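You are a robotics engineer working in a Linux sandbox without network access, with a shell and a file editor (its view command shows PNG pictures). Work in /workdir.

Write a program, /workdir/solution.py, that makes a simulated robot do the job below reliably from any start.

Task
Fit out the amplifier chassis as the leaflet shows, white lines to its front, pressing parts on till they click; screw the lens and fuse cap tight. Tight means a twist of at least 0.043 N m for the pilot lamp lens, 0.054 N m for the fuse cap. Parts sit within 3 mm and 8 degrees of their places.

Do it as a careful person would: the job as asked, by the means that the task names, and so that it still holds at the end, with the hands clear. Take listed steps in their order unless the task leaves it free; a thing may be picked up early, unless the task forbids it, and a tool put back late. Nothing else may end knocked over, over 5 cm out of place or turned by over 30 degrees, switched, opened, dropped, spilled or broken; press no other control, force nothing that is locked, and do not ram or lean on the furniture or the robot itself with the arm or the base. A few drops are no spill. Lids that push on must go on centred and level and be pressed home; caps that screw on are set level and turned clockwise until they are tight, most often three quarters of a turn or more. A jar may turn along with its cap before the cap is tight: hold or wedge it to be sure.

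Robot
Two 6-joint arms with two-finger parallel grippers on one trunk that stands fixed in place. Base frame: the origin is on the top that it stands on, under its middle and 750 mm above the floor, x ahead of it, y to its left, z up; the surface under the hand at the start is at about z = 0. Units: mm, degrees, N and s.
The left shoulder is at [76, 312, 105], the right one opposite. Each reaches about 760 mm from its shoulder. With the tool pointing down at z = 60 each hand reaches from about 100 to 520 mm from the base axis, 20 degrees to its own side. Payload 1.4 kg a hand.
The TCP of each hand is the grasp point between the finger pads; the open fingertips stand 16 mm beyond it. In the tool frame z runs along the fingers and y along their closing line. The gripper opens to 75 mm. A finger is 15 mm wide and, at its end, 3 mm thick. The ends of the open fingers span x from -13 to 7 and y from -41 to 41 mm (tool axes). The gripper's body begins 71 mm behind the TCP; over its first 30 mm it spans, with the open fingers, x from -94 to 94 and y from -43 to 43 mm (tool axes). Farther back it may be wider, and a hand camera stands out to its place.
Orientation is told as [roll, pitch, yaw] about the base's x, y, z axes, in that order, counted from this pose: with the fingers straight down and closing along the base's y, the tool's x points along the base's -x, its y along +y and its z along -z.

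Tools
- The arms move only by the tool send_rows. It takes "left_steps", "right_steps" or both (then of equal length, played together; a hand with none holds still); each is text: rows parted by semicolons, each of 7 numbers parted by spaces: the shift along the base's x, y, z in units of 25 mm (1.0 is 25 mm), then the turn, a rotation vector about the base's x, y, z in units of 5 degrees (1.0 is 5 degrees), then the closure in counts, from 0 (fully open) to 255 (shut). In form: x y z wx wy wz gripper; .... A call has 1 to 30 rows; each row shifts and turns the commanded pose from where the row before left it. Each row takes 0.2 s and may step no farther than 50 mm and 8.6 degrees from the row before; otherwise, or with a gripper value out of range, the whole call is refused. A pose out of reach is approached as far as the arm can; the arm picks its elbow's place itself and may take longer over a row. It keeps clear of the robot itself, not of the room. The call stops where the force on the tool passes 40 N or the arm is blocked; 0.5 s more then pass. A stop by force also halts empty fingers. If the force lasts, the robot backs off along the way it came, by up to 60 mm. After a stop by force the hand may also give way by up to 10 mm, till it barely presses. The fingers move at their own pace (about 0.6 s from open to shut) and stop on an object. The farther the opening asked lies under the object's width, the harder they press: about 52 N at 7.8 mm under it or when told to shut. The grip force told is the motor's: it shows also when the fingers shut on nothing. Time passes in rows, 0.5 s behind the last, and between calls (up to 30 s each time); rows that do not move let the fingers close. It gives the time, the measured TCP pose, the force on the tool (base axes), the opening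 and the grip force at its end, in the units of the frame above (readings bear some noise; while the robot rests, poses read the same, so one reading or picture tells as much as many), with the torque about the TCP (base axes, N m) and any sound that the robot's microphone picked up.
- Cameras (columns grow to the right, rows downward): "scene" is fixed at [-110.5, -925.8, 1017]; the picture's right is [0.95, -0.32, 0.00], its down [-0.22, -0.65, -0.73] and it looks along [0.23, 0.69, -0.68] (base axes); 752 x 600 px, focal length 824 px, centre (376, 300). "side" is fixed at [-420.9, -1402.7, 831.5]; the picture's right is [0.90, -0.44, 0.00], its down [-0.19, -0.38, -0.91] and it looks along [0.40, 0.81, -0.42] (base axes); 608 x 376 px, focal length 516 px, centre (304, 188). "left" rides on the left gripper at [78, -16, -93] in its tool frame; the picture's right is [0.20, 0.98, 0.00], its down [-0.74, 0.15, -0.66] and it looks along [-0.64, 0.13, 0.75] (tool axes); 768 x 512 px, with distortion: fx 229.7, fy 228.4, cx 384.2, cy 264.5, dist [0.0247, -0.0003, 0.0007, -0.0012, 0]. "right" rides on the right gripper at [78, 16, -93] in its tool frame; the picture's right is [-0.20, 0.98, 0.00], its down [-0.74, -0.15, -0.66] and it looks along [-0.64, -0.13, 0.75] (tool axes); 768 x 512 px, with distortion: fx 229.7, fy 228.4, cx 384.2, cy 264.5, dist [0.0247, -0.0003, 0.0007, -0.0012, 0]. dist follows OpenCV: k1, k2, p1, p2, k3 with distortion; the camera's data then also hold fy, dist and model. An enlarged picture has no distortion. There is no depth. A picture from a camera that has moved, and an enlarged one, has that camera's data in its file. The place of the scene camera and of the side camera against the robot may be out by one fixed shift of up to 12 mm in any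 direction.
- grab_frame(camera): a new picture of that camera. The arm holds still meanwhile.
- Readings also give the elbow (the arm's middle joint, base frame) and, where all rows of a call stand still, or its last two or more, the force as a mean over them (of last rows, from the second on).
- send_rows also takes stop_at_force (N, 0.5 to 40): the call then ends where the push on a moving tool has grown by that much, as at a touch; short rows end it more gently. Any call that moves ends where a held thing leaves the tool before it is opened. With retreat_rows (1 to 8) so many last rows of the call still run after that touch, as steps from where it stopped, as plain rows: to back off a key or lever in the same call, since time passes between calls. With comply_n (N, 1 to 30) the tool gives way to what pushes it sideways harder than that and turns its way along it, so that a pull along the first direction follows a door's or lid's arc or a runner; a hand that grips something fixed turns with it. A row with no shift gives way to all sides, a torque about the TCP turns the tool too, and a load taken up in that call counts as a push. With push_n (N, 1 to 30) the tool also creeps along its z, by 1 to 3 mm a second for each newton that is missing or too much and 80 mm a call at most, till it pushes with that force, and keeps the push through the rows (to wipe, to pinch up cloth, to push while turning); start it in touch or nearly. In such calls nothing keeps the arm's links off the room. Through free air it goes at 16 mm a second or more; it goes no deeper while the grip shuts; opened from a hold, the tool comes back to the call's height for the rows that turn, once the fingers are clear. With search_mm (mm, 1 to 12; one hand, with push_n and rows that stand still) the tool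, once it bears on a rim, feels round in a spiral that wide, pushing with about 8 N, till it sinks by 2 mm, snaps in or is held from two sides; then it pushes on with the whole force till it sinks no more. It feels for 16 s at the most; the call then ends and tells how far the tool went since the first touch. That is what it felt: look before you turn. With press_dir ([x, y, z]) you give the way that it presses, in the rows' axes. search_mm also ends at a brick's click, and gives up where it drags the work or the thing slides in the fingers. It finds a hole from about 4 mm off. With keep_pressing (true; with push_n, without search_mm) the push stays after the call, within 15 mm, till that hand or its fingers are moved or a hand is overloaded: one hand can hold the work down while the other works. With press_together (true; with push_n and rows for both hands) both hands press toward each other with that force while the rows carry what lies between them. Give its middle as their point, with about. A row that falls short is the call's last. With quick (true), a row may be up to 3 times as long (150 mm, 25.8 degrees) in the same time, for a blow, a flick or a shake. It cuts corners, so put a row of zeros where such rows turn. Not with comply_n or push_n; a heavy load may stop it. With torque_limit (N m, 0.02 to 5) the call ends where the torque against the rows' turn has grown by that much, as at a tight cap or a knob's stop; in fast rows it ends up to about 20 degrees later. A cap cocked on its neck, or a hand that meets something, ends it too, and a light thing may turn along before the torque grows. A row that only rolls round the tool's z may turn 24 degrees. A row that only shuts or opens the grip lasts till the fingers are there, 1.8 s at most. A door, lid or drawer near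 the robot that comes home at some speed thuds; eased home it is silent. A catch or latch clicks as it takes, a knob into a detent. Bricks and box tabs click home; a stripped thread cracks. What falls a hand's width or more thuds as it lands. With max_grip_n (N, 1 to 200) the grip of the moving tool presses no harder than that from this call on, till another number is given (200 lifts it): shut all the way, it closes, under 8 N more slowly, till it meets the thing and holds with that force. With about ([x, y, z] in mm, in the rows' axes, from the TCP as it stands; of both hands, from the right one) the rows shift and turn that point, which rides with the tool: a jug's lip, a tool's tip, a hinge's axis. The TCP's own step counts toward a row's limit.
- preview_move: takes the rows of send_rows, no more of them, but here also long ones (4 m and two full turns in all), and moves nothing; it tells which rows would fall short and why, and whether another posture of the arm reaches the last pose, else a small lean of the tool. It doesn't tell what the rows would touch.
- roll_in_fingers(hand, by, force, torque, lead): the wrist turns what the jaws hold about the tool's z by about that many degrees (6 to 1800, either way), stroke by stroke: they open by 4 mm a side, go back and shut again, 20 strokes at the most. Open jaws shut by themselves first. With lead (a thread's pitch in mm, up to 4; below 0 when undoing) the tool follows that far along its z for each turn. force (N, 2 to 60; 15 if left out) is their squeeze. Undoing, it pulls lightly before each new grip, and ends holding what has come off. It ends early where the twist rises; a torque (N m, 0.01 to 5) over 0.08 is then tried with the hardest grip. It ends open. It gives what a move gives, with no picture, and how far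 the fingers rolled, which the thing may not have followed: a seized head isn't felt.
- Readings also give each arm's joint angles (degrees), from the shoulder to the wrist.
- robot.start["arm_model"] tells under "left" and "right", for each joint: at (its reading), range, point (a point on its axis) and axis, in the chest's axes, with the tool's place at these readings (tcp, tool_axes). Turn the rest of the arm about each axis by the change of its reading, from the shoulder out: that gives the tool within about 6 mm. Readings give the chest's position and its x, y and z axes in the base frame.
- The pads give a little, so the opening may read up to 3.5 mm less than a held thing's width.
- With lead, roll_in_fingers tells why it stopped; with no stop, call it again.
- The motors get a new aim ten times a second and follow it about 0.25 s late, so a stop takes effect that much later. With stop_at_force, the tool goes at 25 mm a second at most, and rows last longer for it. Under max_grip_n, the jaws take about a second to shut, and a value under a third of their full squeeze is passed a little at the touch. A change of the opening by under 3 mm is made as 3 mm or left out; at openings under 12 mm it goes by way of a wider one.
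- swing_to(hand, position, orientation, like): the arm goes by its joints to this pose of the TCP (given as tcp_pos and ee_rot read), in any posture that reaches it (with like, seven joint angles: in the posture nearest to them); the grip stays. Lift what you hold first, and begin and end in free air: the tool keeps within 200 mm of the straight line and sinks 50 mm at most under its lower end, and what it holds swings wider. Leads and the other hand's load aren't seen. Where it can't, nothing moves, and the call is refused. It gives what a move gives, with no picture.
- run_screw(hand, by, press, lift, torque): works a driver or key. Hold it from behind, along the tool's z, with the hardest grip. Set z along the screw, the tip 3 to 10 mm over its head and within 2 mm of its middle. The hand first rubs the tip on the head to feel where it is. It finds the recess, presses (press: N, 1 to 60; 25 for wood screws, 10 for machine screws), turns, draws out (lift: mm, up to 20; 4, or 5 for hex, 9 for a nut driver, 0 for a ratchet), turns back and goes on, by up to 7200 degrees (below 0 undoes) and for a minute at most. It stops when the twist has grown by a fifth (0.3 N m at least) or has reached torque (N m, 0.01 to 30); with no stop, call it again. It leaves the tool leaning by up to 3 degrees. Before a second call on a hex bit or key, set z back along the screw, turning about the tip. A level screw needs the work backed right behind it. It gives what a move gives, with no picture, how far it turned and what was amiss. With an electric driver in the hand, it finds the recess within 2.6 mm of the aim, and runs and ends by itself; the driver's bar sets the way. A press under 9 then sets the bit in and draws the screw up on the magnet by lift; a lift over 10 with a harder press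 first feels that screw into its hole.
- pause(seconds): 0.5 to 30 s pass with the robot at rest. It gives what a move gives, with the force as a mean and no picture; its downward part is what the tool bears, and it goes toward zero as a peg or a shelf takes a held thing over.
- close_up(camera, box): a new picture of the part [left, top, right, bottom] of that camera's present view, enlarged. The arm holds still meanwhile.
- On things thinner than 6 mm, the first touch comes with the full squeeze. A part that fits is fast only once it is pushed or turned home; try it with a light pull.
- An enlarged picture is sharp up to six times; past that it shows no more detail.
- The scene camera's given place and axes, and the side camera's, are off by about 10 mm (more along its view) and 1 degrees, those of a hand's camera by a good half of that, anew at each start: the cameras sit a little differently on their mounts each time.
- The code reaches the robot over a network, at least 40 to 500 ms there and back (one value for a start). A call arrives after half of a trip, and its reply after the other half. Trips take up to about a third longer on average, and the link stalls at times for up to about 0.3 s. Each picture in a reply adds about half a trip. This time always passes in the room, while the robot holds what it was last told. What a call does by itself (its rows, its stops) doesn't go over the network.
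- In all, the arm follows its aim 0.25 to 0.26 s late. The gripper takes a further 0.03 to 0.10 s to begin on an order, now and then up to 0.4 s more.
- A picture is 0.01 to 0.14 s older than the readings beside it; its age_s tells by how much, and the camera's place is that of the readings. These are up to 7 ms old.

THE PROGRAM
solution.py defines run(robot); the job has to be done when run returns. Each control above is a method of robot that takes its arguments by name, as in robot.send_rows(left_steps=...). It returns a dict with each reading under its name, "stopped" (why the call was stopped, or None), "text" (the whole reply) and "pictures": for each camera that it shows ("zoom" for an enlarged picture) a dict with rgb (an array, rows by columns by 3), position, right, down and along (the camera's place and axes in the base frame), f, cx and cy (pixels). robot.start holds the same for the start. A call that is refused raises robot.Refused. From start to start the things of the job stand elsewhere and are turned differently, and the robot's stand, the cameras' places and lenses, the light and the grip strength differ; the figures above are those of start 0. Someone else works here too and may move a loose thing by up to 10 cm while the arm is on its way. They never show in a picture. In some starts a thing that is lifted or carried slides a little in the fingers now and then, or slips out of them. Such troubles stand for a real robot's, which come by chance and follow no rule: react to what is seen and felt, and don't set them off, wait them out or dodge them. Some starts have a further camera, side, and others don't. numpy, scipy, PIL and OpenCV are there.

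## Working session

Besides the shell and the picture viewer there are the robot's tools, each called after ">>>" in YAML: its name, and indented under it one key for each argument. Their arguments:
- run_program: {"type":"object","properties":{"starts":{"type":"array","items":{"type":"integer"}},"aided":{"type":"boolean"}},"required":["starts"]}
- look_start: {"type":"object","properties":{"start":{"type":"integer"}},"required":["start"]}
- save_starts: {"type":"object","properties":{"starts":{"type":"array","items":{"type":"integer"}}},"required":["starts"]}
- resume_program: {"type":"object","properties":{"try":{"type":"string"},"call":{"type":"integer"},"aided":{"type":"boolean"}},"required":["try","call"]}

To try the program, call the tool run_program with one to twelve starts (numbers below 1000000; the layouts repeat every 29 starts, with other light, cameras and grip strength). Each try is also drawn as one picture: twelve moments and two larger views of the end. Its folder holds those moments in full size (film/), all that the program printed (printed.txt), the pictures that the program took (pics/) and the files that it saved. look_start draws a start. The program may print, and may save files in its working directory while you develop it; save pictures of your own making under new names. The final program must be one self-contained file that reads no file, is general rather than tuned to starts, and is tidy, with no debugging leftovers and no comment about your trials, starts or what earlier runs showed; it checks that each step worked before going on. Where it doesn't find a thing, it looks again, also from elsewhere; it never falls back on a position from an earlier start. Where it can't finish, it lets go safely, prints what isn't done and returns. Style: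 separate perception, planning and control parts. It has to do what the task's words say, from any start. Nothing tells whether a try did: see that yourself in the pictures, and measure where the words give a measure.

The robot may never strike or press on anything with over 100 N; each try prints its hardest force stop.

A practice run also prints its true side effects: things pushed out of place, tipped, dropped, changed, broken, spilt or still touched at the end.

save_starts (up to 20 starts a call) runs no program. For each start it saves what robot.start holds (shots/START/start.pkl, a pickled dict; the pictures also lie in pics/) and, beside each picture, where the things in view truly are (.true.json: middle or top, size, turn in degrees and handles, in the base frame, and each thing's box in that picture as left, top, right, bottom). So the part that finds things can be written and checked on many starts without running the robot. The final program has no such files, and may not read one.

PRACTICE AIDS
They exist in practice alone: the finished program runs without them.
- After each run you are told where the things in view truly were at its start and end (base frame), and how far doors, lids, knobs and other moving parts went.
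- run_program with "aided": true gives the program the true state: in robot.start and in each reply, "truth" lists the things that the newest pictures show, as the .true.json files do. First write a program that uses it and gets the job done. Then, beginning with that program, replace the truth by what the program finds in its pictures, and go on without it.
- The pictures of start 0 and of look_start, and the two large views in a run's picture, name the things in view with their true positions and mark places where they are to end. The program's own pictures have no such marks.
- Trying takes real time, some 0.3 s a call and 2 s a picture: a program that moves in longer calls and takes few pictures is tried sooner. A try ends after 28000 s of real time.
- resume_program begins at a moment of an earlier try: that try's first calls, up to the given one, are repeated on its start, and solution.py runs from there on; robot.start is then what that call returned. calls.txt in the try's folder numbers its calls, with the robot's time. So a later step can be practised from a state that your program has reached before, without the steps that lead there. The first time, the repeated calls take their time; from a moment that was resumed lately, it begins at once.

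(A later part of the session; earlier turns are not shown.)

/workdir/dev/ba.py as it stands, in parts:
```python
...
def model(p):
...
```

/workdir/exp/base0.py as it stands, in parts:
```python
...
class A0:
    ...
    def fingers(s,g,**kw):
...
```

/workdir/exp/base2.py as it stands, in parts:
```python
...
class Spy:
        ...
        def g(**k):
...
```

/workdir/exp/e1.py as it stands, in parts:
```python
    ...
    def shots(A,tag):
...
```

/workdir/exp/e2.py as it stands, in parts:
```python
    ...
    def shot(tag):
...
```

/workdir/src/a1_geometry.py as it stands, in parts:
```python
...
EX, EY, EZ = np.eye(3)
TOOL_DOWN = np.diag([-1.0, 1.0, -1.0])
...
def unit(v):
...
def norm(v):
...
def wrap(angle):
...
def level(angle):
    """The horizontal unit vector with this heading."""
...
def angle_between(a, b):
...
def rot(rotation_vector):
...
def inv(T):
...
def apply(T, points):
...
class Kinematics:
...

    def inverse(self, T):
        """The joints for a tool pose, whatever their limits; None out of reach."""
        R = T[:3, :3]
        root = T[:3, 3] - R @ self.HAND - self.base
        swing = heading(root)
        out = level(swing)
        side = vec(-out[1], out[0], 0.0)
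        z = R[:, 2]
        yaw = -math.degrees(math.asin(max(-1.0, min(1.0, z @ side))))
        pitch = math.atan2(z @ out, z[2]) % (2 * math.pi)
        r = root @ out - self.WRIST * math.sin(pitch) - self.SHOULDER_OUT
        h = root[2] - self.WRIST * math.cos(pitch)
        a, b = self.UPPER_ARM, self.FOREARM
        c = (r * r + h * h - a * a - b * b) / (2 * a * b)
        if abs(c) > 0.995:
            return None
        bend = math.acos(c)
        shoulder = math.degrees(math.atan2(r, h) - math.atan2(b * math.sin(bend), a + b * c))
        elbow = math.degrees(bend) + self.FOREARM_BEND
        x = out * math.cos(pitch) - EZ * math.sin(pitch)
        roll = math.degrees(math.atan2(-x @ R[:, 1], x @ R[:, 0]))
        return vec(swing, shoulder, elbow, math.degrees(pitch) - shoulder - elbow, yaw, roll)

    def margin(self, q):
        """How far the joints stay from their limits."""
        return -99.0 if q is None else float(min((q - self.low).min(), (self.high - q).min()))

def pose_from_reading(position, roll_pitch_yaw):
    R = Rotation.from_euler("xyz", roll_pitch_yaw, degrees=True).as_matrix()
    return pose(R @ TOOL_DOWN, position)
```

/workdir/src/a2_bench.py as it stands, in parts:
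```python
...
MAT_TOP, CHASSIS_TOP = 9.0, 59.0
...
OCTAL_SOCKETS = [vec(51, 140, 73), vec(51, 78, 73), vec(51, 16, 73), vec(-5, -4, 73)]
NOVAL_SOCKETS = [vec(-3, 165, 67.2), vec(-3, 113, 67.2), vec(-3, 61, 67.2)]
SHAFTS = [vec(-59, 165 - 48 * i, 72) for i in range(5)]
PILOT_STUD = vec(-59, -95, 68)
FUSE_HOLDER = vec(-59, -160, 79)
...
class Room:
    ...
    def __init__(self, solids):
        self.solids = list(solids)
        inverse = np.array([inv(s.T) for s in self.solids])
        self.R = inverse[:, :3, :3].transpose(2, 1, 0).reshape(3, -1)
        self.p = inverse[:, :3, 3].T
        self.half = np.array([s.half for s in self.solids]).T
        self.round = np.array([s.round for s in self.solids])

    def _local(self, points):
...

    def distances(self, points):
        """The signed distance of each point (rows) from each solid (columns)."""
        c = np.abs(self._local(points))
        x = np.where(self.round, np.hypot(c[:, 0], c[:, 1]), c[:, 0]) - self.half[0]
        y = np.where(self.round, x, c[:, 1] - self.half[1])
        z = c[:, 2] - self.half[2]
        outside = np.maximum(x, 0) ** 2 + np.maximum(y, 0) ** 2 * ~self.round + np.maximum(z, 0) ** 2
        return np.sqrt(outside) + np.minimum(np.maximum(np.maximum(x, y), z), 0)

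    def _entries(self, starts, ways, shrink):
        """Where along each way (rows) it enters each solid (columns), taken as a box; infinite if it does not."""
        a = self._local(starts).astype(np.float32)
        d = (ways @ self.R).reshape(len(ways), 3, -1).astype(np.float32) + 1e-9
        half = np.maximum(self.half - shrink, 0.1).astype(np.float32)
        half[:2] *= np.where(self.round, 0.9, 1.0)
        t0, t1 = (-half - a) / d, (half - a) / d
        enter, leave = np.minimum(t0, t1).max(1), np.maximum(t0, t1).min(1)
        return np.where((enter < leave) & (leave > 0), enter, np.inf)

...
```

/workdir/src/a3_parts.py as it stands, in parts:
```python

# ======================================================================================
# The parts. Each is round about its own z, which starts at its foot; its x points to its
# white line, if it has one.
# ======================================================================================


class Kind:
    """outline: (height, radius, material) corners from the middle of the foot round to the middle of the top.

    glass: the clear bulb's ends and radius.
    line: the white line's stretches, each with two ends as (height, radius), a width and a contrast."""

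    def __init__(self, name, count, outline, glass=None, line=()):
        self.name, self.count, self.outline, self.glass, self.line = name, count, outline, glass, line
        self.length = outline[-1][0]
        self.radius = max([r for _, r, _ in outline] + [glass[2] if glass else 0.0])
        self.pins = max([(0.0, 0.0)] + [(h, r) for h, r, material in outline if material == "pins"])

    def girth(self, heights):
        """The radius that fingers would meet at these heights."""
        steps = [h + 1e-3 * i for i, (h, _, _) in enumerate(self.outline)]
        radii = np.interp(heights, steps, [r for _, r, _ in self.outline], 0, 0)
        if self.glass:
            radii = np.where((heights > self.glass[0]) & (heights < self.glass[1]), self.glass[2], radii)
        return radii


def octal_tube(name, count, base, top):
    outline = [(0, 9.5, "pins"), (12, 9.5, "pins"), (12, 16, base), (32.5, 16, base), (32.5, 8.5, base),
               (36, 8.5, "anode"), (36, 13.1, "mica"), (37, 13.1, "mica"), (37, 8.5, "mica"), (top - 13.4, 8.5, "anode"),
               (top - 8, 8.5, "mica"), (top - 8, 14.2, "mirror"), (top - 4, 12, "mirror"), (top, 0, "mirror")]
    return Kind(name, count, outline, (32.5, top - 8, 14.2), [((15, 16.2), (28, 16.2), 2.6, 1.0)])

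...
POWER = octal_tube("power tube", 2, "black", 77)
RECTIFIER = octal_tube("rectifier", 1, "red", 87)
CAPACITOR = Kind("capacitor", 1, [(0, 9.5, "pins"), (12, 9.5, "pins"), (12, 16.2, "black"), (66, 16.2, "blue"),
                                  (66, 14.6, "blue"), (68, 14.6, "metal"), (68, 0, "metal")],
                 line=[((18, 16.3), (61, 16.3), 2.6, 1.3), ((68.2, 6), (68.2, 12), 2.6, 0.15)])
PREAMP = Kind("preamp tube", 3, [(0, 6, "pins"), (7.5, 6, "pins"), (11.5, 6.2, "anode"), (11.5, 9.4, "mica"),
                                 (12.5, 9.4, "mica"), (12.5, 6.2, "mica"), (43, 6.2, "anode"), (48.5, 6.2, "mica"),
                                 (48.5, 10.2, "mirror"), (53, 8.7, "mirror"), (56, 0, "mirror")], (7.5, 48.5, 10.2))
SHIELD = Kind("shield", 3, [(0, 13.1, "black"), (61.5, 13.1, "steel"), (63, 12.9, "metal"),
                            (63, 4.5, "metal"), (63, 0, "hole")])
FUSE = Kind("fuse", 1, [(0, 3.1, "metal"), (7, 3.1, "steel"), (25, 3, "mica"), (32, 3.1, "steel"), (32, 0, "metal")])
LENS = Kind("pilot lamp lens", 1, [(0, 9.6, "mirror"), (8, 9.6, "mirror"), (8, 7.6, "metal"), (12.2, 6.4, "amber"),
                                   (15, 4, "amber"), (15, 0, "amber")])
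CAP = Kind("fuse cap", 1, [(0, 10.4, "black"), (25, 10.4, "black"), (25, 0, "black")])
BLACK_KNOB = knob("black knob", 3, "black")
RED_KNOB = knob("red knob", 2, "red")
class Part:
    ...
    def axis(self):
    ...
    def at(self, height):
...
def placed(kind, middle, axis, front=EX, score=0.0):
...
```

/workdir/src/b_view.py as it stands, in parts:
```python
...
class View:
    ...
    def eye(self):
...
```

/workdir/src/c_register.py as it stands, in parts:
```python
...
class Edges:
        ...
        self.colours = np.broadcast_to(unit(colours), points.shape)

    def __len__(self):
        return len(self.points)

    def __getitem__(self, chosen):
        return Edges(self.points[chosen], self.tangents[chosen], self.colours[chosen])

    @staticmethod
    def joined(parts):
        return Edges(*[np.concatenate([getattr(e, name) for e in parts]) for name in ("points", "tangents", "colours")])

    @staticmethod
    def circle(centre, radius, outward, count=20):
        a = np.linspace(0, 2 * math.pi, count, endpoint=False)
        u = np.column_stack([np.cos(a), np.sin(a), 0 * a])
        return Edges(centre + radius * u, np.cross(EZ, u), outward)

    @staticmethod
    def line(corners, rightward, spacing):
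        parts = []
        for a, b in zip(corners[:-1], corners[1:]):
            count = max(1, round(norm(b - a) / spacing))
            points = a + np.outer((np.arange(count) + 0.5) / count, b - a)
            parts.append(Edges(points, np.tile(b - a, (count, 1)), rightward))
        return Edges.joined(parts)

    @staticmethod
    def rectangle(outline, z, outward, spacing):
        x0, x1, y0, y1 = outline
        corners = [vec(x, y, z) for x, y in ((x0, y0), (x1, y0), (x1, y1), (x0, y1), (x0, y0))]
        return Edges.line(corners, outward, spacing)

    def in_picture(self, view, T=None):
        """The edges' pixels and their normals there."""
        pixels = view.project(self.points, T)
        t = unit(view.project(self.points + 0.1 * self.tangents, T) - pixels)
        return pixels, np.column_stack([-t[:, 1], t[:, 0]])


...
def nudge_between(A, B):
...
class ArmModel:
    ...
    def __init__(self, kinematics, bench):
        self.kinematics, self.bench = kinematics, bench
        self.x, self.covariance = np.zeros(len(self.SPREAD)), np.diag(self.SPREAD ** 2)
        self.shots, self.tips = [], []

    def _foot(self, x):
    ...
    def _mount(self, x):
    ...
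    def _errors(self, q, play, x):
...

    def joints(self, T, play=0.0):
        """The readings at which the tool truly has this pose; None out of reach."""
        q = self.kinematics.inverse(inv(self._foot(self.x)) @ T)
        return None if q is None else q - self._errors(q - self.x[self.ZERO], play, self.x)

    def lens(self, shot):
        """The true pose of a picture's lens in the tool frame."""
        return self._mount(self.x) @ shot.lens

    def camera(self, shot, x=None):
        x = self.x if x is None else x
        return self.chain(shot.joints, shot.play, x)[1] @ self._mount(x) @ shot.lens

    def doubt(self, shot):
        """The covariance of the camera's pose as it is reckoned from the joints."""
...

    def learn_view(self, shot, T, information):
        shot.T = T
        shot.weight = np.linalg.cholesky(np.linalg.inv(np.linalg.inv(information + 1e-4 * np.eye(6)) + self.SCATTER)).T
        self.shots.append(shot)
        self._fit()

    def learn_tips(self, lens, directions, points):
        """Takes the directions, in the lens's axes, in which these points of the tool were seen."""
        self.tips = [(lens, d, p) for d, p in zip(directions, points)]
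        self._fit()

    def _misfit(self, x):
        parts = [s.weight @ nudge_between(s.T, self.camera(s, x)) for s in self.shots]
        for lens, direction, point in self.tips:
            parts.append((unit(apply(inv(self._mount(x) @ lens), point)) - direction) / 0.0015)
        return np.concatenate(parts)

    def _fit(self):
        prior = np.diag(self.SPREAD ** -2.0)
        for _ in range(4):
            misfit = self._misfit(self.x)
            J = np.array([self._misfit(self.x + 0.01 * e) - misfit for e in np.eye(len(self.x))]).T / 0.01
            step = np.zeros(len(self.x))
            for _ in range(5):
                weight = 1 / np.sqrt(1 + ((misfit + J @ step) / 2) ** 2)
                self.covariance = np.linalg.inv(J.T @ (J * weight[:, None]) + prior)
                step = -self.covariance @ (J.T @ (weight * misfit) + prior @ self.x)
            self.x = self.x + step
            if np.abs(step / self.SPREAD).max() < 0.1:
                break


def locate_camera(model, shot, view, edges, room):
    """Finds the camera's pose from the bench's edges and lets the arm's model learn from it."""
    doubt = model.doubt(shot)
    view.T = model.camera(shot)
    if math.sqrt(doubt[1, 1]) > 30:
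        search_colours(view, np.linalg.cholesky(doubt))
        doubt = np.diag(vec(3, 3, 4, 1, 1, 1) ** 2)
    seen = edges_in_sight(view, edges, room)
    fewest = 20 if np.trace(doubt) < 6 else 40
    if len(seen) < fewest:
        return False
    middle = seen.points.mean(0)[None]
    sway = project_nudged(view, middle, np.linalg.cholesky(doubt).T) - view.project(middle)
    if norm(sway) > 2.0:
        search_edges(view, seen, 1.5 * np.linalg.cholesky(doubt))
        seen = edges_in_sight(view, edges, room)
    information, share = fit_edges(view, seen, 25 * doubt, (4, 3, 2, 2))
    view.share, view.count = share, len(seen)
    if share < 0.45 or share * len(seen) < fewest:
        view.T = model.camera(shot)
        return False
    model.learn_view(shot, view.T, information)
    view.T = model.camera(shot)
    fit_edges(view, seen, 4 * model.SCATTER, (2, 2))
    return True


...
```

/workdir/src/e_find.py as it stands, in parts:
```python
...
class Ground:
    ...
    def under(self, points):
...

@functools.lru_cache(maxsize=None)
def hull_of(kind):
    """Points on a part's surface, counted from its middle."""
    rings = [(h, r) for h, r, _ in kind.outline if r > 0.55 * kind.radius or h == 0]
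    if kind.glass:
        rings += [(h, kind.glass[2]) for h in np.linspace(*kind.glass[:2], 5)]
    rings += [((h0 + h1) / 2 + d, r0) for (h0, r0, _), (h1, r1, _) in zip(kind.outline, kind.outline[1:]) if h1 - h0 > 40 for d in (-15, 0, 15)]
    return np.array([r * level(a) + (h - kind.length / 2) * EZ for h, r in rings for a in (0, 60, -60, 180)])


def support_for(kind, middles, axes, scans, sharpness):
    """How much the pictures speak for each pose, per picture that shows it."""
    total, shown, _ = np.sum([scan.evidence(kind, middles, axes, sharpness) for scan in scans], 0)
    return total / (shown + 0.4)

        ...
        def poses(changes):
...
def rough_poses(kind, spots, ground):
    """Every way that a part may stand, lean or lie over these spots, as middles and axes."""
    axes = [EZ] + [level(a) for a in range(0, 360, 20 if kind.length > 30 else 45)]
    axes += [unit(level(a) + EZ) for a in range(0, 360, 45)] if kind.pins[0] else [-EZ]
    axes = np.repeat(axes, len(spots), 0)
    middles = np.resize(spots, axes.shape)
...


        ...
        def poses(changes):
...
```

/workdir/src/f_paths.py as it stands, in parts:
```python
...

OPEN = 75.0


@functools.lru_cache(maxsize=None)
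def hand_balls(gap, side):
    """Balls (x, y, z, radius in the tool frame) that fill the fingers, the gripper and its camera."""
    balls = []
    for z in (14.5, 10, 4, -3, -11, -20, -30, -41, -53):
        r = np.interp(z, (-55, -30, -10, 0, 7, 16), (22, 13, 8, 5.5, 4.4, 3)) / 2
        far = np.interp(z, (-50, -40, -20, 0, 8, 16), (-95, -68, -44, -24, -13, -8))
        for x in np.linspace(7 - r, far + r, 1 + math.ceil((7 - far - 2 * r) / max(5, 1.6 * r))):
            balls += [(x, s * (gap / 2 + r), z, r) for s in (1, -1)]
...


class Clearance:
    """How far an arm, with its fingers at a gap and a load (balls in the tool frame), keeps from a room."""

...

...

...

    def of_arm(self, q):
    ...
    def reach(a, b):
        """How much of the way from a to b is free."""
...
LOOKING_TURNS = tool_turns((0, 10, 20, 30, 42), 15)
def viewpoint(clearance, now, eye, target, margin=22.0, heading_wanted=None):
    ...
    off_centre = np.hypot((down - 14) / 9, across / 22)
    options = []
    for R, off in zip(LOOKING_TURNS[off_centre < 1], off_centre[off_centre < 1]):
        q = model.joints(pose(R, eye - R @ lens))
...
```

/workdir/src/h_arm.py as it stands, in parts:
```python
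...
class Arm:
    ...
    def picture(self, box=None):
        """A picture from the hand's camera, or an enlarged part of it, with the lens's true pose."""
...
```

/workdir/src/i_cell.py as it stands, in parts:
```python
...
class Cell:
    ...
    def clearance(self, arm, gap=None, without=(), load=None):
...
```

View /workdir/v/m1.png

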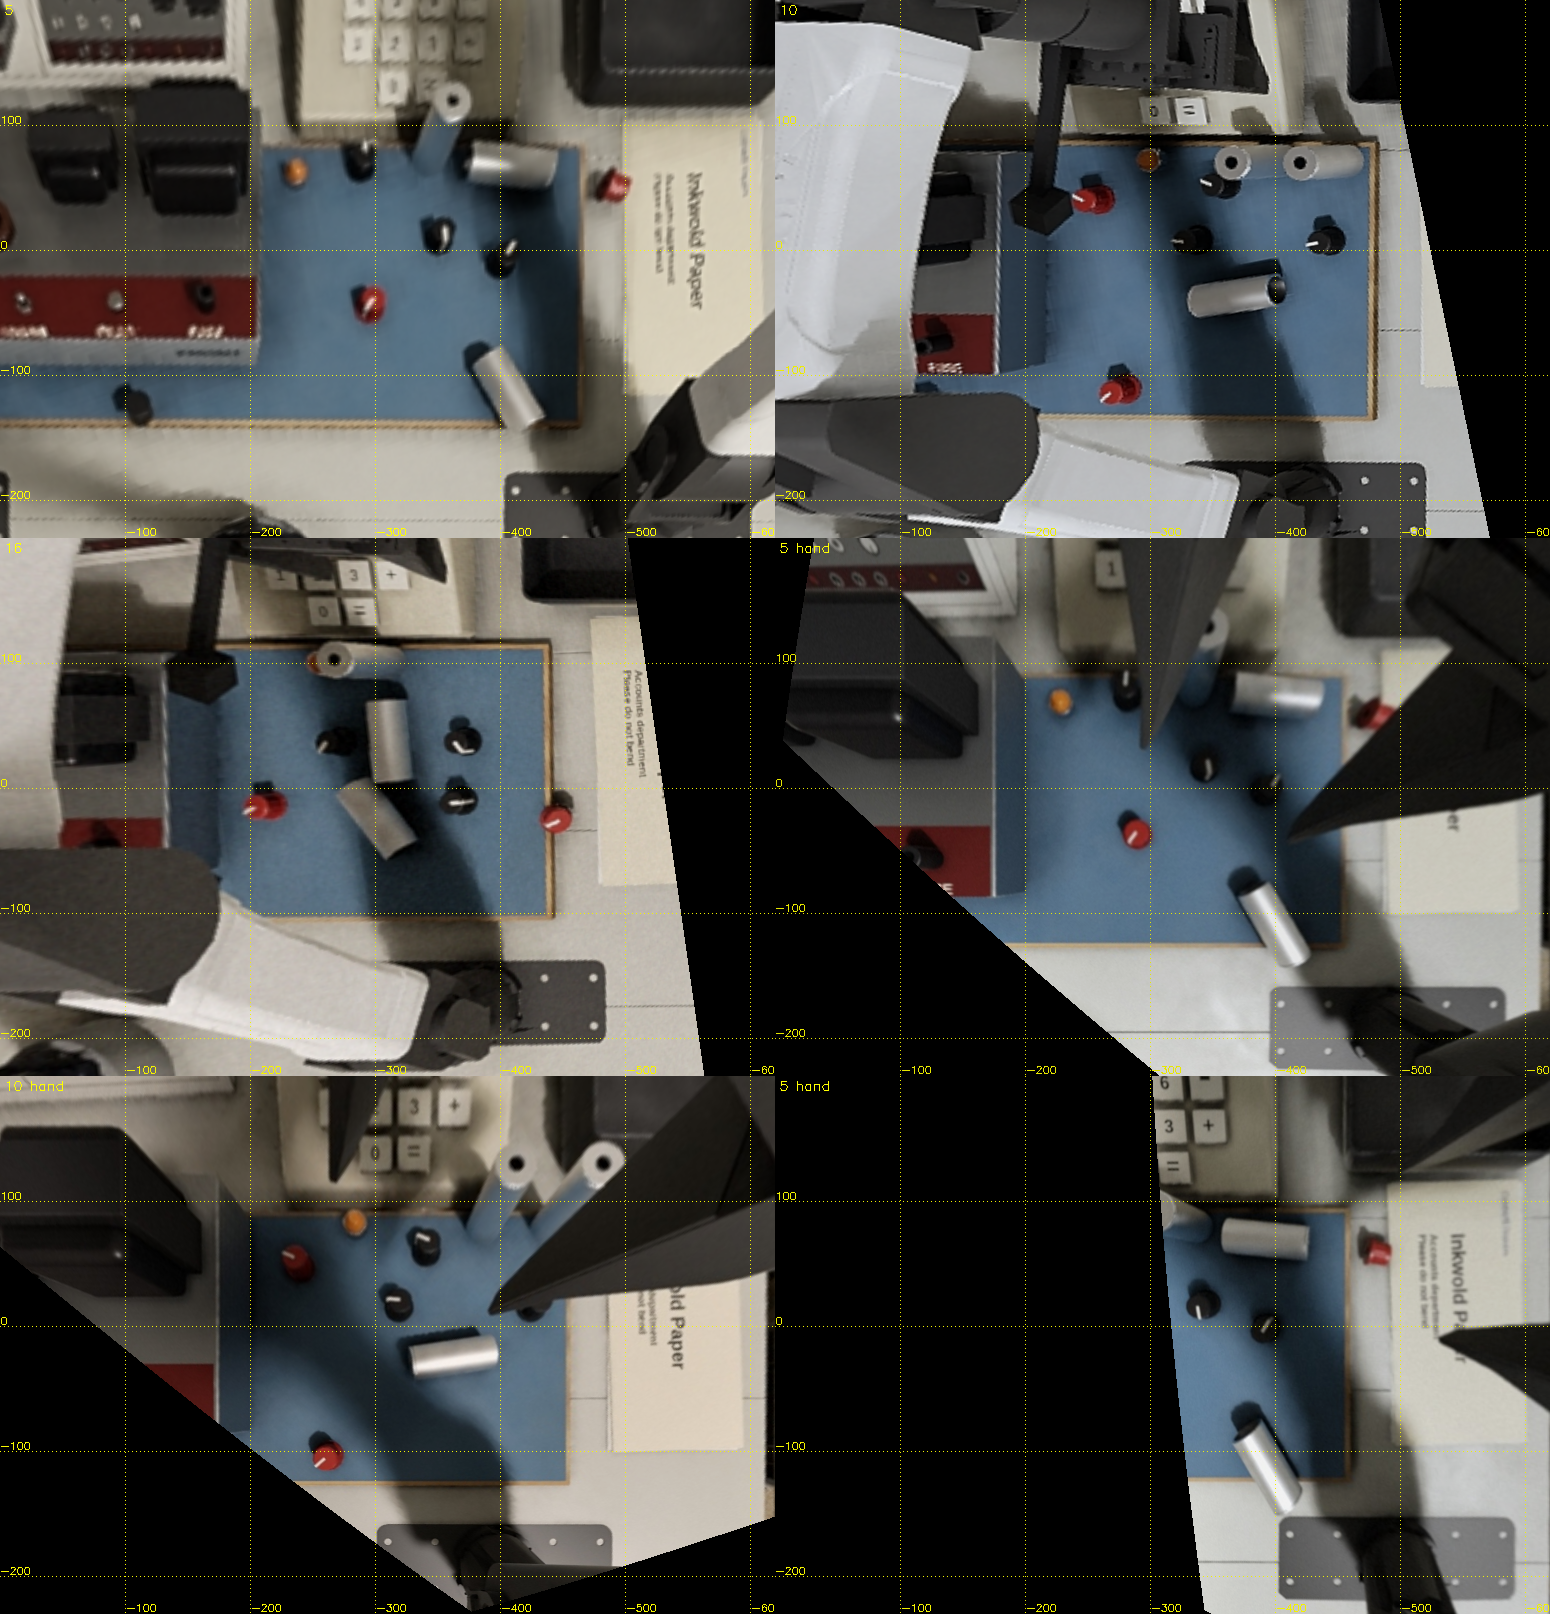

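```bash
cd /workdir; python - <<'E'
p='/workdir/src/a1_geometry.py'; s=open(p).read()
a=s.index('    def inverse(self, T):'); b=s.index('def pose_from_reading')
s=s[:a]+'''    def inverse(self, T):
        """The joints for one tool pose or many, whatever their limits; not a number out of reach."""
        x, y, z = np.moveaxis(T[..., :3, 3] - T[..., :3, :3] @ self.HAND - self.base, -1, 0)
        swing = np.arctan2(y, x)
        cos, sin = np.cos(swing)[..., None], np.sin(swing)[..., None]
        out, side, up = T[..., 0, :3] * cos + T[..., 1, :3] * sin, T[..., 1, :3] * cos - T[..., 0, :3] * sin, T[..., 2, :3]
        yaw = -np.arcsin(np.clip(side[..., 2], -1, 1))
        pitch = np.arctan2(out[..., 2], up[..., 2]) % (2 * math.pi)
        r = np.hypot(x, y) - self.WRIST * np.sin(pitch) - self.SHOULDER_OUT
        h = z - self.WRIST * np.cos(pitch)
        a, b = self.UPPER_ARM, self.FOREARM
        c = (r * r + h * h - a * a - b * b) / (2 * a * b)
        bend = np.arccos(np.where(np.abs(c) > 0.99, np.nan, c))
        shoulder = np.arctan2(r, h) - np.arctan2(b * np.sin(bend), a + b * c)
        elbow = bend + math.radians(self.FOREARM_BEND)
        across = out * np.cos(pitch)[..., None] - up * np.sin(pitch)[..., None]
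        roll = np.arctan2(-across[..., 1], across[..., 0])
        return np.degrees(np.stack([swing, shoulder, elbow, pitch - shoulder - elbow, yaw, roll], -1))

    def margin(self, q):
        """How far the joints stay from their limits."""
        return np.nan_to_num(np.minimum(q - self.low, self.high - q).min(-1), nan=-99.0)


'''+s[b:]
open(p,'w').write(s)

p='/workdir/src/a2_bench.py'; s=open(p).read()
a=s.index('    def distances(self, points):'); b=s.index('    def _entries(')
s=s[:a]+'''    @staticmethod
    def _distance(local, half, round):
        """Signed distances of points, given in their solids' own axes along the second dimension."""
        c = np.abs(local)
        x = np.where(round, np.hypot(c[:, 0], c[:, 1]), c[:, 0]) - half[0]
        y = np.where(round, x, c[:, 1] - half[1])
        z = c[:, 2] - half[2]
        outside = np.maximum(x, 0) ** 2 + np.maximum(y, 0) ** 2 * ~round + np.maximum(z, 0) ** 2
        return np.sqrt(outside) + np.minimum(np.maximum(np.maximum(x, y), z), 0)

    def distances(self, points):
        """The signed distance of each point (rows) from each solid (columns)."""
        return self._distance(self._local(points), self.half, self.round)

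    def least_distance(self, poses, groups, enough):
        """For each pose of a body made of groups of balls, its distance from the room, if less than enough."""
        middles = groups[..., :3].mean(1)
        sizes = (np.linalg.norm(groups[..., :3] - middles[:, None], axis=-1) + groups[..., 3]).max(1)
        least = np.full(len(poses), float(enough))
        for first in range(0, len(poses), 200):
            T = poses[first:first + 200]
            rough = self.distances((middles @ T[:, :3, :3].transpose(0, 2, 1) + T[:, None, :3, 3]).reshape(-1, 3))
            n, group, solid = np.nonzero(rough.reshape(len(T), len(groups), -1) < sizes[:, None] + enough)
            into = self.into[solid] @ T[n]
            local = into[:, :3, :3] @ groups[group, :, :3].transpose(0, 2, 1) + into[:, :3, 3:]
            fine = self._distance(local, self.half[:, solid, None], self.round[solid, None]) - groups[group, :, 3]
            np.minimum.at(least, first + n, fine.min(1))
        return least

'''+s[b:]
s=s.replace('''        inverse = np.array([inv(s.T) for s in self.solids])
        self.R = inverse[:, :3, :3].transpose(2, 1, 0).reshape(3, -1)
        self.p = inverse[:, :3, 3].T
''','''        self.into = np.array([inv(s.T) for s in self.solids])
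        self.R = self.into[:, :3, :3].transpose(2, 1, 0).reshape(3, -1)
        self.p = self.into[:, :3, 3].T
''')
open(p,'w').write(s)

p='/workdir/src/a3_parts.py'; s=open(p).read()
s+='''

# ======================================================================================
# The job, in the leaflet's order
# ======================================================================================


class Seat:
    """Where a part goes. The heights are those of the part's foot: clear of everything, on each rim
    that it has to slip past, and home. It is then pressed, screwed (by this lead a turn) or just left."""

    def __init__(self, name, kind, place, clear, rims, home, pressed=False, lead=0.0):
        self.name, self.kind, self.place = name, kind, place * (1, 1, 0)
        self.clear, self.rims, self.home, self.pressed, self.lead = clear, rims, home, pressed, lead

    def pose(self, height):
        """The part's pose at a height, with its white line to the front."""
        return pose(rot(180 * EZ), self.place + height * EZ)


def leaflet():
    octal = zip(("first power socket", "second power socket", "rectifier socket", "capacitor socket"),
                (POWER, POWER, RECTIFIER, CAPACITOR), OCTAL_SOCKETS)
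    knobs = (RED_KNOB, BLACK_KNOB, BLACK_KNOB, BLACK_KNOB, RED_KNOB)
    return ([Seat(name, kind, place, 73, [73], 61, pressed=True) for name, kind, place in octal]
            + [Seat(f"preamp socket {i + 1}", PREAMP, p, 67.2, [67.2], 60, pressed=True) for i, p in enumerate(NOVAL_SOCKETS)]
            + [Seat(f"preamp tube {i + 1}", SHIELD, p, 116, [112, 67.2], 59.5, pressed=True) for i, p in enumerate(NOVAL_SOCKETS)]
            + [Seat("fuse holder", FUSE, FUSE_HOLDER, 79, [79], 61),
               Seat("pilot lamp", LENS, PILOT_STUD, 68, [68], 59.5, lead=1.0),
               Seat("fuse holder", CAP, FUSE_HOLDER, 91, [79], 70.5, lead=1.5)]
            + [Seat(f"shaft {i + 1}", kind, p, 72, [72], 61, pressed=True) for i, (kind, p) in enumerate(zip(knobs, SHAFTS))])
'''
open(p,'w').write(s)

p='/workdir/src/c_register.py'; s=open(p).read()
a=s.index('    def joints(self, T, play=0.0):'); b=s.index('    def lens(self, shot):')
s=s[:a]+'''    def joints(self, T, play=0.0):
        """The readings at which the tool truly has this pose; not a number out of reach."""
        q = self.kinematics.inverse(inv(self._foot(self.x)) @ T)
        return q if np.isnan(q).any() else q - self._errors(q - self.x[self.ZERO], play, self.x)

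    def rough_joints(self, poses):
        """The readings for many poses at once, leaving out the sag."""
        return self.kinematics.inverse(inv(self._foot(self.x)) @ poses) - self.x[self.ZERO]

    def on_bench(self, point):
        """A point of the robot's base frame in the bench frame."""
        return apply(self._foot(self.x), point)

'''+s[b:]
a=s.index('    def learn_view('); b=s.index('def locate_camera(')
s=s[:a]+'''    def learn_view(self, shot, T, information):
        shot.T = T
        shot.weight = np.linalg.cholesky(np.linalg.inv(np.linalg.inv(information + 1e-4 * np.eye(6)) + self.SCATTER)).T
        if len(self.shots) >= 6:
            self._fold(self.shots.pop(0))
        self.shots.append(shot)
        self._fit()

    def learn_tips(self, lens, directions, points):
        """Takes the directions, in the lens's axes, in which these points of the tool were seen."""
        self.tips = [(lens, d, p) for d, p in zip(directions, points)]
        self._fit()

    def _misfit(self, x, shots, tips):
        parts = [s.weight @ nudge_between(s.T, self.camera(s, x)) for s in shots]
        for lens, direction, point in tips:
            parts.append((unit(apply(inv(self._mount(x) @ lens), point)) - direction) / 0.0015)
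        return np.concatenate(parts)

    def _linearised(self, shots, tips):
        misfit = self._misfit(self.x, shots, tips)
        return misfit, np.array([self._misfit(self.x + 0.01 * e, shots, tips) - misfit for e in np.eye(len(self.x))]).T / 0.01

    def _fold(self, shot):
        """Keeps what an old picture told, at half its weight, without keeping the picture."""
        misfit, J = self._linearised([shot], [])
        weight = 0.5 / np.sqrt(1 + (misfit / 2) ** 2)
        self.prior = self.prior + J.T @ (J * weight[:, None])
        self.pull = self.pull + J.T @ (weight * (J @ self.x - misfit))

    def _fit(self):
        for _ in range(4):
            misfit, J = self._linearised(self.shots, self.tips)
            step = np.zeros(len(self.x))
            for _ in range(5):
                weight = 1 / np.sqrt(1 + ((misfit + J @ step) / 2) ** 2)
                self.covariance = np.linalg.inv(J.T @ (J * weight[:, None]) + self.prior)
                step = -self.covariance @ (J.T @ (weight * misfit) + self.prior @ self.x - self.pull)
            self.x = self.x + step
            if np.abs(step / self.SPREAD).max() < 0.25:
                break


'''+s[b:]
s=s.replace('''        self.shots, self.tips = [], []
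''','''        self.prior, self.pull = np.diag(self.SPREAD ** -2.0), np.zeros(len(self.SPREAD))
        self.shots, self.tips = [], []
''').replace("    view.share, view.count = share, len(seen)\n","")
open(p,'w').write(s)

p='/workdir/src/e_find.py'; s=open(p).read()
s=s.replace('''    axes += [unit(level(a) + EZ) for a in range(0, 360, 45)] if kind.pins[0] else [-EZ]
''','''    axes += [unit(level(a) + steep * EZ) for steep in (1, 2.6) for a in range(0, 360, 45)] if kind.pins[0] else [-EZ]
''').replace("20 if kind.length > 30 else 45","20 if kind.length > 30 else 30")
open(p,'w').write(s)

p='/workdir/src/f_paths.py'; s=open(p).read()
s=s.replace('''OPEN = 75.0

''','''OPEN = 75.0


def finger_edge(z):
    """The x of a finger's sloping edge; its straight edge is at x = 7 and its tip at z = 16."""
    return np.interp(z, (-50, -40, -20, 0, 8, 16), (-95, -68, -44, -24, -13, -8))

''').replace('''        far = np.interp(z, (-50, -40, -20, 0, 8, 16), (-95, -68, -44, -24, -13, -8))
''','''        far = finger_edge(z)
''').replace("for z in (14.5, 10, 4, -3,","for z in (15.5, 10, 4, -3,")
s=s.replace('''class Clearance:''','''@functools.lru_cache(maxsize=None)
def hand_groups(gap, side):
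    """The hand's balls and the wrist in groups of neighbours, the larger the farther they are from the fingertips."""
    balls = np.concatenate([hand_balls(gap, side), [(-44, 0, -225, 42)]])
    balls[:, 3] += 0.03 * np.maximum(np.hypot(balls[:, 0], balls[:, 2] - 8) - 15, 0)
    groups = [balls]
    while len(groups) < 16:
        group = groups.pop(int(np.argmax([np.ptp(g[:, :3], axis=0).max() * len(g) ** 0.5 for g in groups])))
        along = group[:, np.ptp(group[:, :3], axis=0).argmax()]
        groups += [group[along <= along.mean()], group[along > along.mean()]]
    return np.array([np.resize(group, (max(map(len, groups)), 4)) for group in groups])


class Clearance:''')
a=s.index('    options = []\n    for R, off in zip(LOOKING_TURNS')
s=s[:a]+'''    poses = np.array([pose(R, eye - R @ lens) for R in LOOKING_TURNS[off_centre < 1]]).reshape(-1, 4, 4)
    postures = model.rough_joints(poses)
    cost = np.linalg.norm((postures - now) * clearance.LEVERS, axis=1) + 110 * off_centre[off_centre < 1]
    if heading_wanted is not None:
        cost += 8 * np.abs(wrap(np.degrees(np.arctan2(-poses[:, 1, 0], -poses[:, 0, 0])) - heading_wanted))
    reached = model.kinematics.margin(postures) > 5
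    return next((q for q in postures[reached][np.argsort(cost[reached])][:40] if clearance.of_arm(q) > margin), None)
'''
open(p,'w').write(s)
E
cat > src/g_moves.py <<'E'


# ======================================================================================
# Planning: the next move for a part. It goes to its seat if one hold suits both ends. Else it
# is stood upright where a hand can take it from above, or first laid down where that can be done.
# All costs are in the same units, of which one more move costs MOVE.
# ======================================================================================

MOVE = 12.0
SPINS = np.arange(0, 360, 15)
TURNS = np.array([pose(rot(EZ * angle)) for angle in SPINS])
SUMS = (np.arange(len(SPINS))[:, None] + np.arange(len(SPINS))) % len(SPINS)


class Holds:
    """The ways to hold a kind of part, short of a turn round its axis.

    For each: the tool's pose in the part's frame, how far it leans from the axis, the gap and a cost."""

    def __init__(self, kind):
        heights = np.arange(0.25, kind.length, 0.5)
        step = 1.5 if kind.length < 35 else 7.0
        found = []
        for lean in [0] + [sign * lean for lean in (12, 25, 40, 50, 57, 66, 78, 90, 105, 120) for sign in (1, -1)]:
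            sideways = abs(lean) > 30
            for height in np.arange(kind.length - 2, 2, -step * (2 if sideways and step < 2 else 1)):
                for deep in (11, 6.5) if sideways else (11,):
                    tool = pose(rot(EY * lean) @ TOOL_DOWN, height * EZ) @ pose(p=(1, 0, -deep))
                    x, _, z = apply(inv(tool), np.outer(heights, EZ)).T
                    radii = kind.girth(heights) * ((z < 16) & (x < 7) & (x > finger_edge(z)))
                    touched = heights[radii > radii.max() - 0.5]
                    if len(touched) >= 8 and z.min() > -48 and abs(np.clip(height, touched[0], touched[-1]) - height) < 4:
                        cost = 60 / min(len(touched), 50) + 0.7 * (sideways and deep > 8) + 5 * (radii.max() < 0.7 * kind.radius)
                        cost += sideways * abs(touched.mean() - kind.length / 2) / 25 + abs(lean) / 200
                        found.append((tool, abs(lean), 2 * radii.max(), cost))
        self.tools, self.leans, self.gaps, self.costs = map(np.array, zip(*found))


holds_of = functools.lru_cache(maxsize=None)(Holds)


def way_back(kind, grip):
    """How far the tool has to draw back from a grip for its fingertips to be well off the part."""
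    if angle_between(grip[:3, 2], -EZ) > 30:
        return 38.0
    return kind.length - grip[2, 3] + 16 + 8


class Move:
    """An arm takes a part with the tool at grip, in the part's frame, and brings it to the pose place."""

    def __init__(self, cost, arm=None, part=None, grip=None, gap=0.0, opening=0.0, place=None):
        self.cost, self.arm, self.part, self.grip = cost, arm, part, grip
        self.gap, self.opening, self.place, self.seated = gap, opening, place, False


def cheapest(moves):
    return min(moves, key=lambda move: move.cost, default=Move(np.inf))


class Planner:
    """Plans for one part and its seat. rooms holds what each arm has to keep clear of.

    whim spreads the costs at random, so that a move that has failed need not be chosen again."""

    def __init__(self, rooms, ground, part, seat, spare, whim, random):
        self.rooms, self.ground, self.part, self.seat = rooms, ground, part, seat
        self.kind, self.holds = part.kind, holds_of(part.kind)
        self.opening, self.whim, self.random = 2 * part.kind.radius + spare, whim, random
        self.takes = {}
        straight = np.flatnonzero(self.holds.leans <= (0 if seat.lead else 12 if seat.pressed else 25))
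        self.fits = {arm: self._fits(arm, straight) for arm in rooms}

    def _strain(self, arm, tools, among=True):
        """The cost of having the open hand at each of these poses; infinite where it cannot be."""
        margin = arm.kinematics.margin(arm.model.rough_joints(tools))
        able = (margin > 5) & among
        groups = hand_groups(round(self.opening), arm.kinematics.sign_of_side)
        clear = self.rooms[arm].least_distance(tools[able], groups, 6.0)
        strain = np.full(able.shape, np.inf)
        strain[able] = np.where(clear > 0.7, 3 / (np.abs(clear) + 0.7) - 0.45, np.inf)
        return strain + 0.25 * np.maximum(13 - margin, 0)

    def _table(self, arm, T, chosen, rise=25.0):
        """The costs of the chosen holds (rows) at each turn (columns) on the part at a pose.

        The hand also has to rise from there and to draw back along its fingers."""
        tools = T @ TURNS @ self.holds.tools[chosen, None]
        back, raised = tools.copy(), tools.copy()
        back[..., 3] -= tools[..., 2] * np.array([way_back(self.kind, grip) for grip in self.holds.tools[chosen]])[:, None, None]
        raised[..., 2, 3] += rise
        margin = np.minimum(*[arm.kinematics.margin(arm.model.rough_joints(poses)) for poses in (back, raised)])
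        table = self._strain(arm, tools, margin > 4) + 0.2 * np.maximum(9 - margin, 0)
        return table + self.whim * self.random.random(table.shape), back

    def _fits(self, arm, chosen):
        """The holds with which an arm can seat the part, and their costs."""
        seat = self.seat
        table = self._table(arm, seat.pose(seat.home), chosen, seat.clear + 7 - seat.home)[0]
        table += (self.holds.costs + self.holds.leans / 8)[chosen, None]
        if seat.lead:
            sweep = np.isfinite(table).sum(1, keepdims=True) * 15
            table += np.where(sweep < 75, np.inf, 1500 / np.maximum(sweep, 1) - 6)
        elif self.kind.pins[0] and self.kind.line:
            table += 1.5 * (np.abs(wrap(SPINS - 180)) > 50)
        best = np.argsort(table.min(1))[:8]
        best = best[np.isfinite(table[best].min(1))]
        return chosen[best], table[best]

    def _takes(self, arm):
        """The costs of all holds on the part where it is."""
        if arm not in self.takes:
            table, back = self._table(arm, self.part.T, np.arange(len(self.holds.costs)))
            self.takes[arm] = table + 0.3 * self._strain(arm, back, np.isfinite(table)) + self.holds.costs[:, None]
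        return self.takes[arm]

    def _move(self, arm, chosen, table, T, future):
        """The best move to the pose T, or to a turn of it, with the future costs of each turn."""
        if not len(chosen):
            return Move(np.inf)
        total = self._takes(arm)[chosen, :, None] + table[:, SUMS] + future
        row, spin, turn = np.unravel_index(total.argmin(), total.shape)
        hold = chosen[row]
        return Move(total.min(), arm, self.part, TURNS[spin] @ self.holds.tools[hold], self.holds.gaps[hold],
                    self.opening, T @ TURNS[turn])

    def _best_takes(self, arm, count, leans=(0, 180)):
        costs = np.where((self.holds.leans >= leans[0]) & (self.holds.leans <= leans[1]), self._takes(arm).min(1), np.inf)
        rank = costs + 0.5 * np.array([np.sum((self.holds.leans == lean) & (costs < cost)) for lean, cost in zip(self.holds.leans, costs)])
        best = np.argsort(rank)[:count]
        return best[np.isfinite(costs[best])]

    def to_seat(self):
        turns = np.where(SPINS == 0, 0.0, np.inf if self.kind.line else 0.0)
        move = cheapest(self._move(arm, *self.fits[arm], self.seat.pose(self.seat.home), turns) for arm in self.rooms)
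        move.seated = True
        return move

    def _onward(self, spot):
        """For the part upright at a spot, at each turn: the cost of getting it to its seat from there."""
        costs = np.full(len(SPINS), 2 * MOVE + norm(spot - self.seat.place) / 25)
        for arm, (chosen, fit) in self.fits.items():
            if len(chosen):
                table = self._table(arm, pose(p=spot), chosen)[0]
                costs = np.minimum(costs, (fit[:, :, None] + table[:, SUMS]).min((0, 1)))
        if not self.kind.line:
            return np.full(len(SPINS), MOVE + costs.min())
        return MOVE + ndimage.gaussian_filter1d(costs, 1 if self.part.line_seen else 2.5, mode="wrap")

    def _spots(self, arm, size, count):
        """Free, flat places of this radius in an arm's reach, the best first, each with a cost."""
        spots = np.stack(np.meshgrid(np.arange(-170, 131, 15.0), np.arange(-500, 521, 15.0), [0.0]), -1).reshape(-1, 3)
        spots[:, 2] = self.ground.under(spots)
        around = self.ground.under(spots[:, None] + (size + 4) * np.array([level(a) for a in range(0, 360, 30)]))
        spots = spots[np.all(around == spots[:, 2:], 1) & np.isin(spots[:, 2], (0, MAT_TOP, CHASSIS_TOP))]
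        out = np.linalg.norm(spots - arm.model.on_bench(arm.kinematics.base * (1, 1, 0)), axis=1)
        spots = spots[(out > 150) & (out < 480)]
        room = self.rooms[arm]
        beside = np.array([s.T[2, 3] + s.half[2] for s in room.solids]) > spots[:, 2:] + 1
        free = np.where(beside, room.distances(spots + 12 * EZ), np.inf).min(1) - size
        costs = 0.05 * np.maximum(35 - free, 0) + 1.2 * (spots[:, 2] == 0) + 2.5 * (spots[:, 2] == CHASSIS_TOP)
        costs += np.linalg.norm(spots - self.part.middle, axis=1) / 250 + np.linalg.norm(spots - self.seat.place, axis=1) / 400
        picked = []
        for i in np.argsort(costs)[free[np.argsort(costs)] > 9]:
            if len(picked) < count and all(norm(spots[i] - spot) > 40 for spot, _ in picked):
                picked.append((spots[i], costs[i]))
        return picked

    def upright(self):
        best = Move(np.inf)
        for arm in self.rooms:
            chosen = self._best_takes(arm, 28)
            least = self._takes(arm).min() + MOVE + min(fit.min(initial=np.inf) for _, fit in self.fits.values())
            for spot, cost in self._spots(arm, self.kind.radius, 50) if len(chosen) else []:
                if cost + least > best.cost - 0.8:
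                    break
                table = self._table(arm, pose(p=spot), chosen)[0]
                if np.isfinite(table).any():
                    best = cheapest([best, self._move(arm, chosen, table, pose(p=spot), self._onward(spot) + cost)])
        return best

    def laid_down(self):
        """The best move that leaves the part lying so that the same arm can stand it up."""
        holds, best = self.holds, Move(np.inf)
        leaning = np.flatnonzero((holds.leans >= 50) & (holds.leans <= 57))
        leaning = leaning[np.argsort(holds.costs[leaning])][:24]
        for arm in self.rooms:
            chosen = self._best_takes(arm, 10, (40, 180))
            if not len(chosen):
                continue
            stands = [self._table(arm, pose(p=spot), leaning)[0].min(1) + cost for spot, cost in self._spots(arm, self.kind.radius, 14)]
            stands = np.min(stands, 0) + holds.costs[leaning]
            raising = np.argsort(stands)[:8]
            for spot, cost in self._spots(arm, self.kind.length / 2, 8):
                for angle in range(0, 360, 30):
                    T = placed(self.kind, spot + self.kind.radius * EZ, level(angle), EZ).T
                    table = self._table(arm, T, chosen)[0]
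                    if np.isfinite(table).any():
                        onward = (self._table(arm, T, leaning[raising])[0].min(1) + stands[raising]).min()
                        best = cheapest([best, self._move(arm, chosen, table, T, 2.5 * MOVE + cost + min(onward, 2 * MOVE))])
        return best

    def can_be_taken(self):
        return any(np.isfinite(self._takes(arm)).any() for arm in self.rooms)
E
```

```text
(no output)
```

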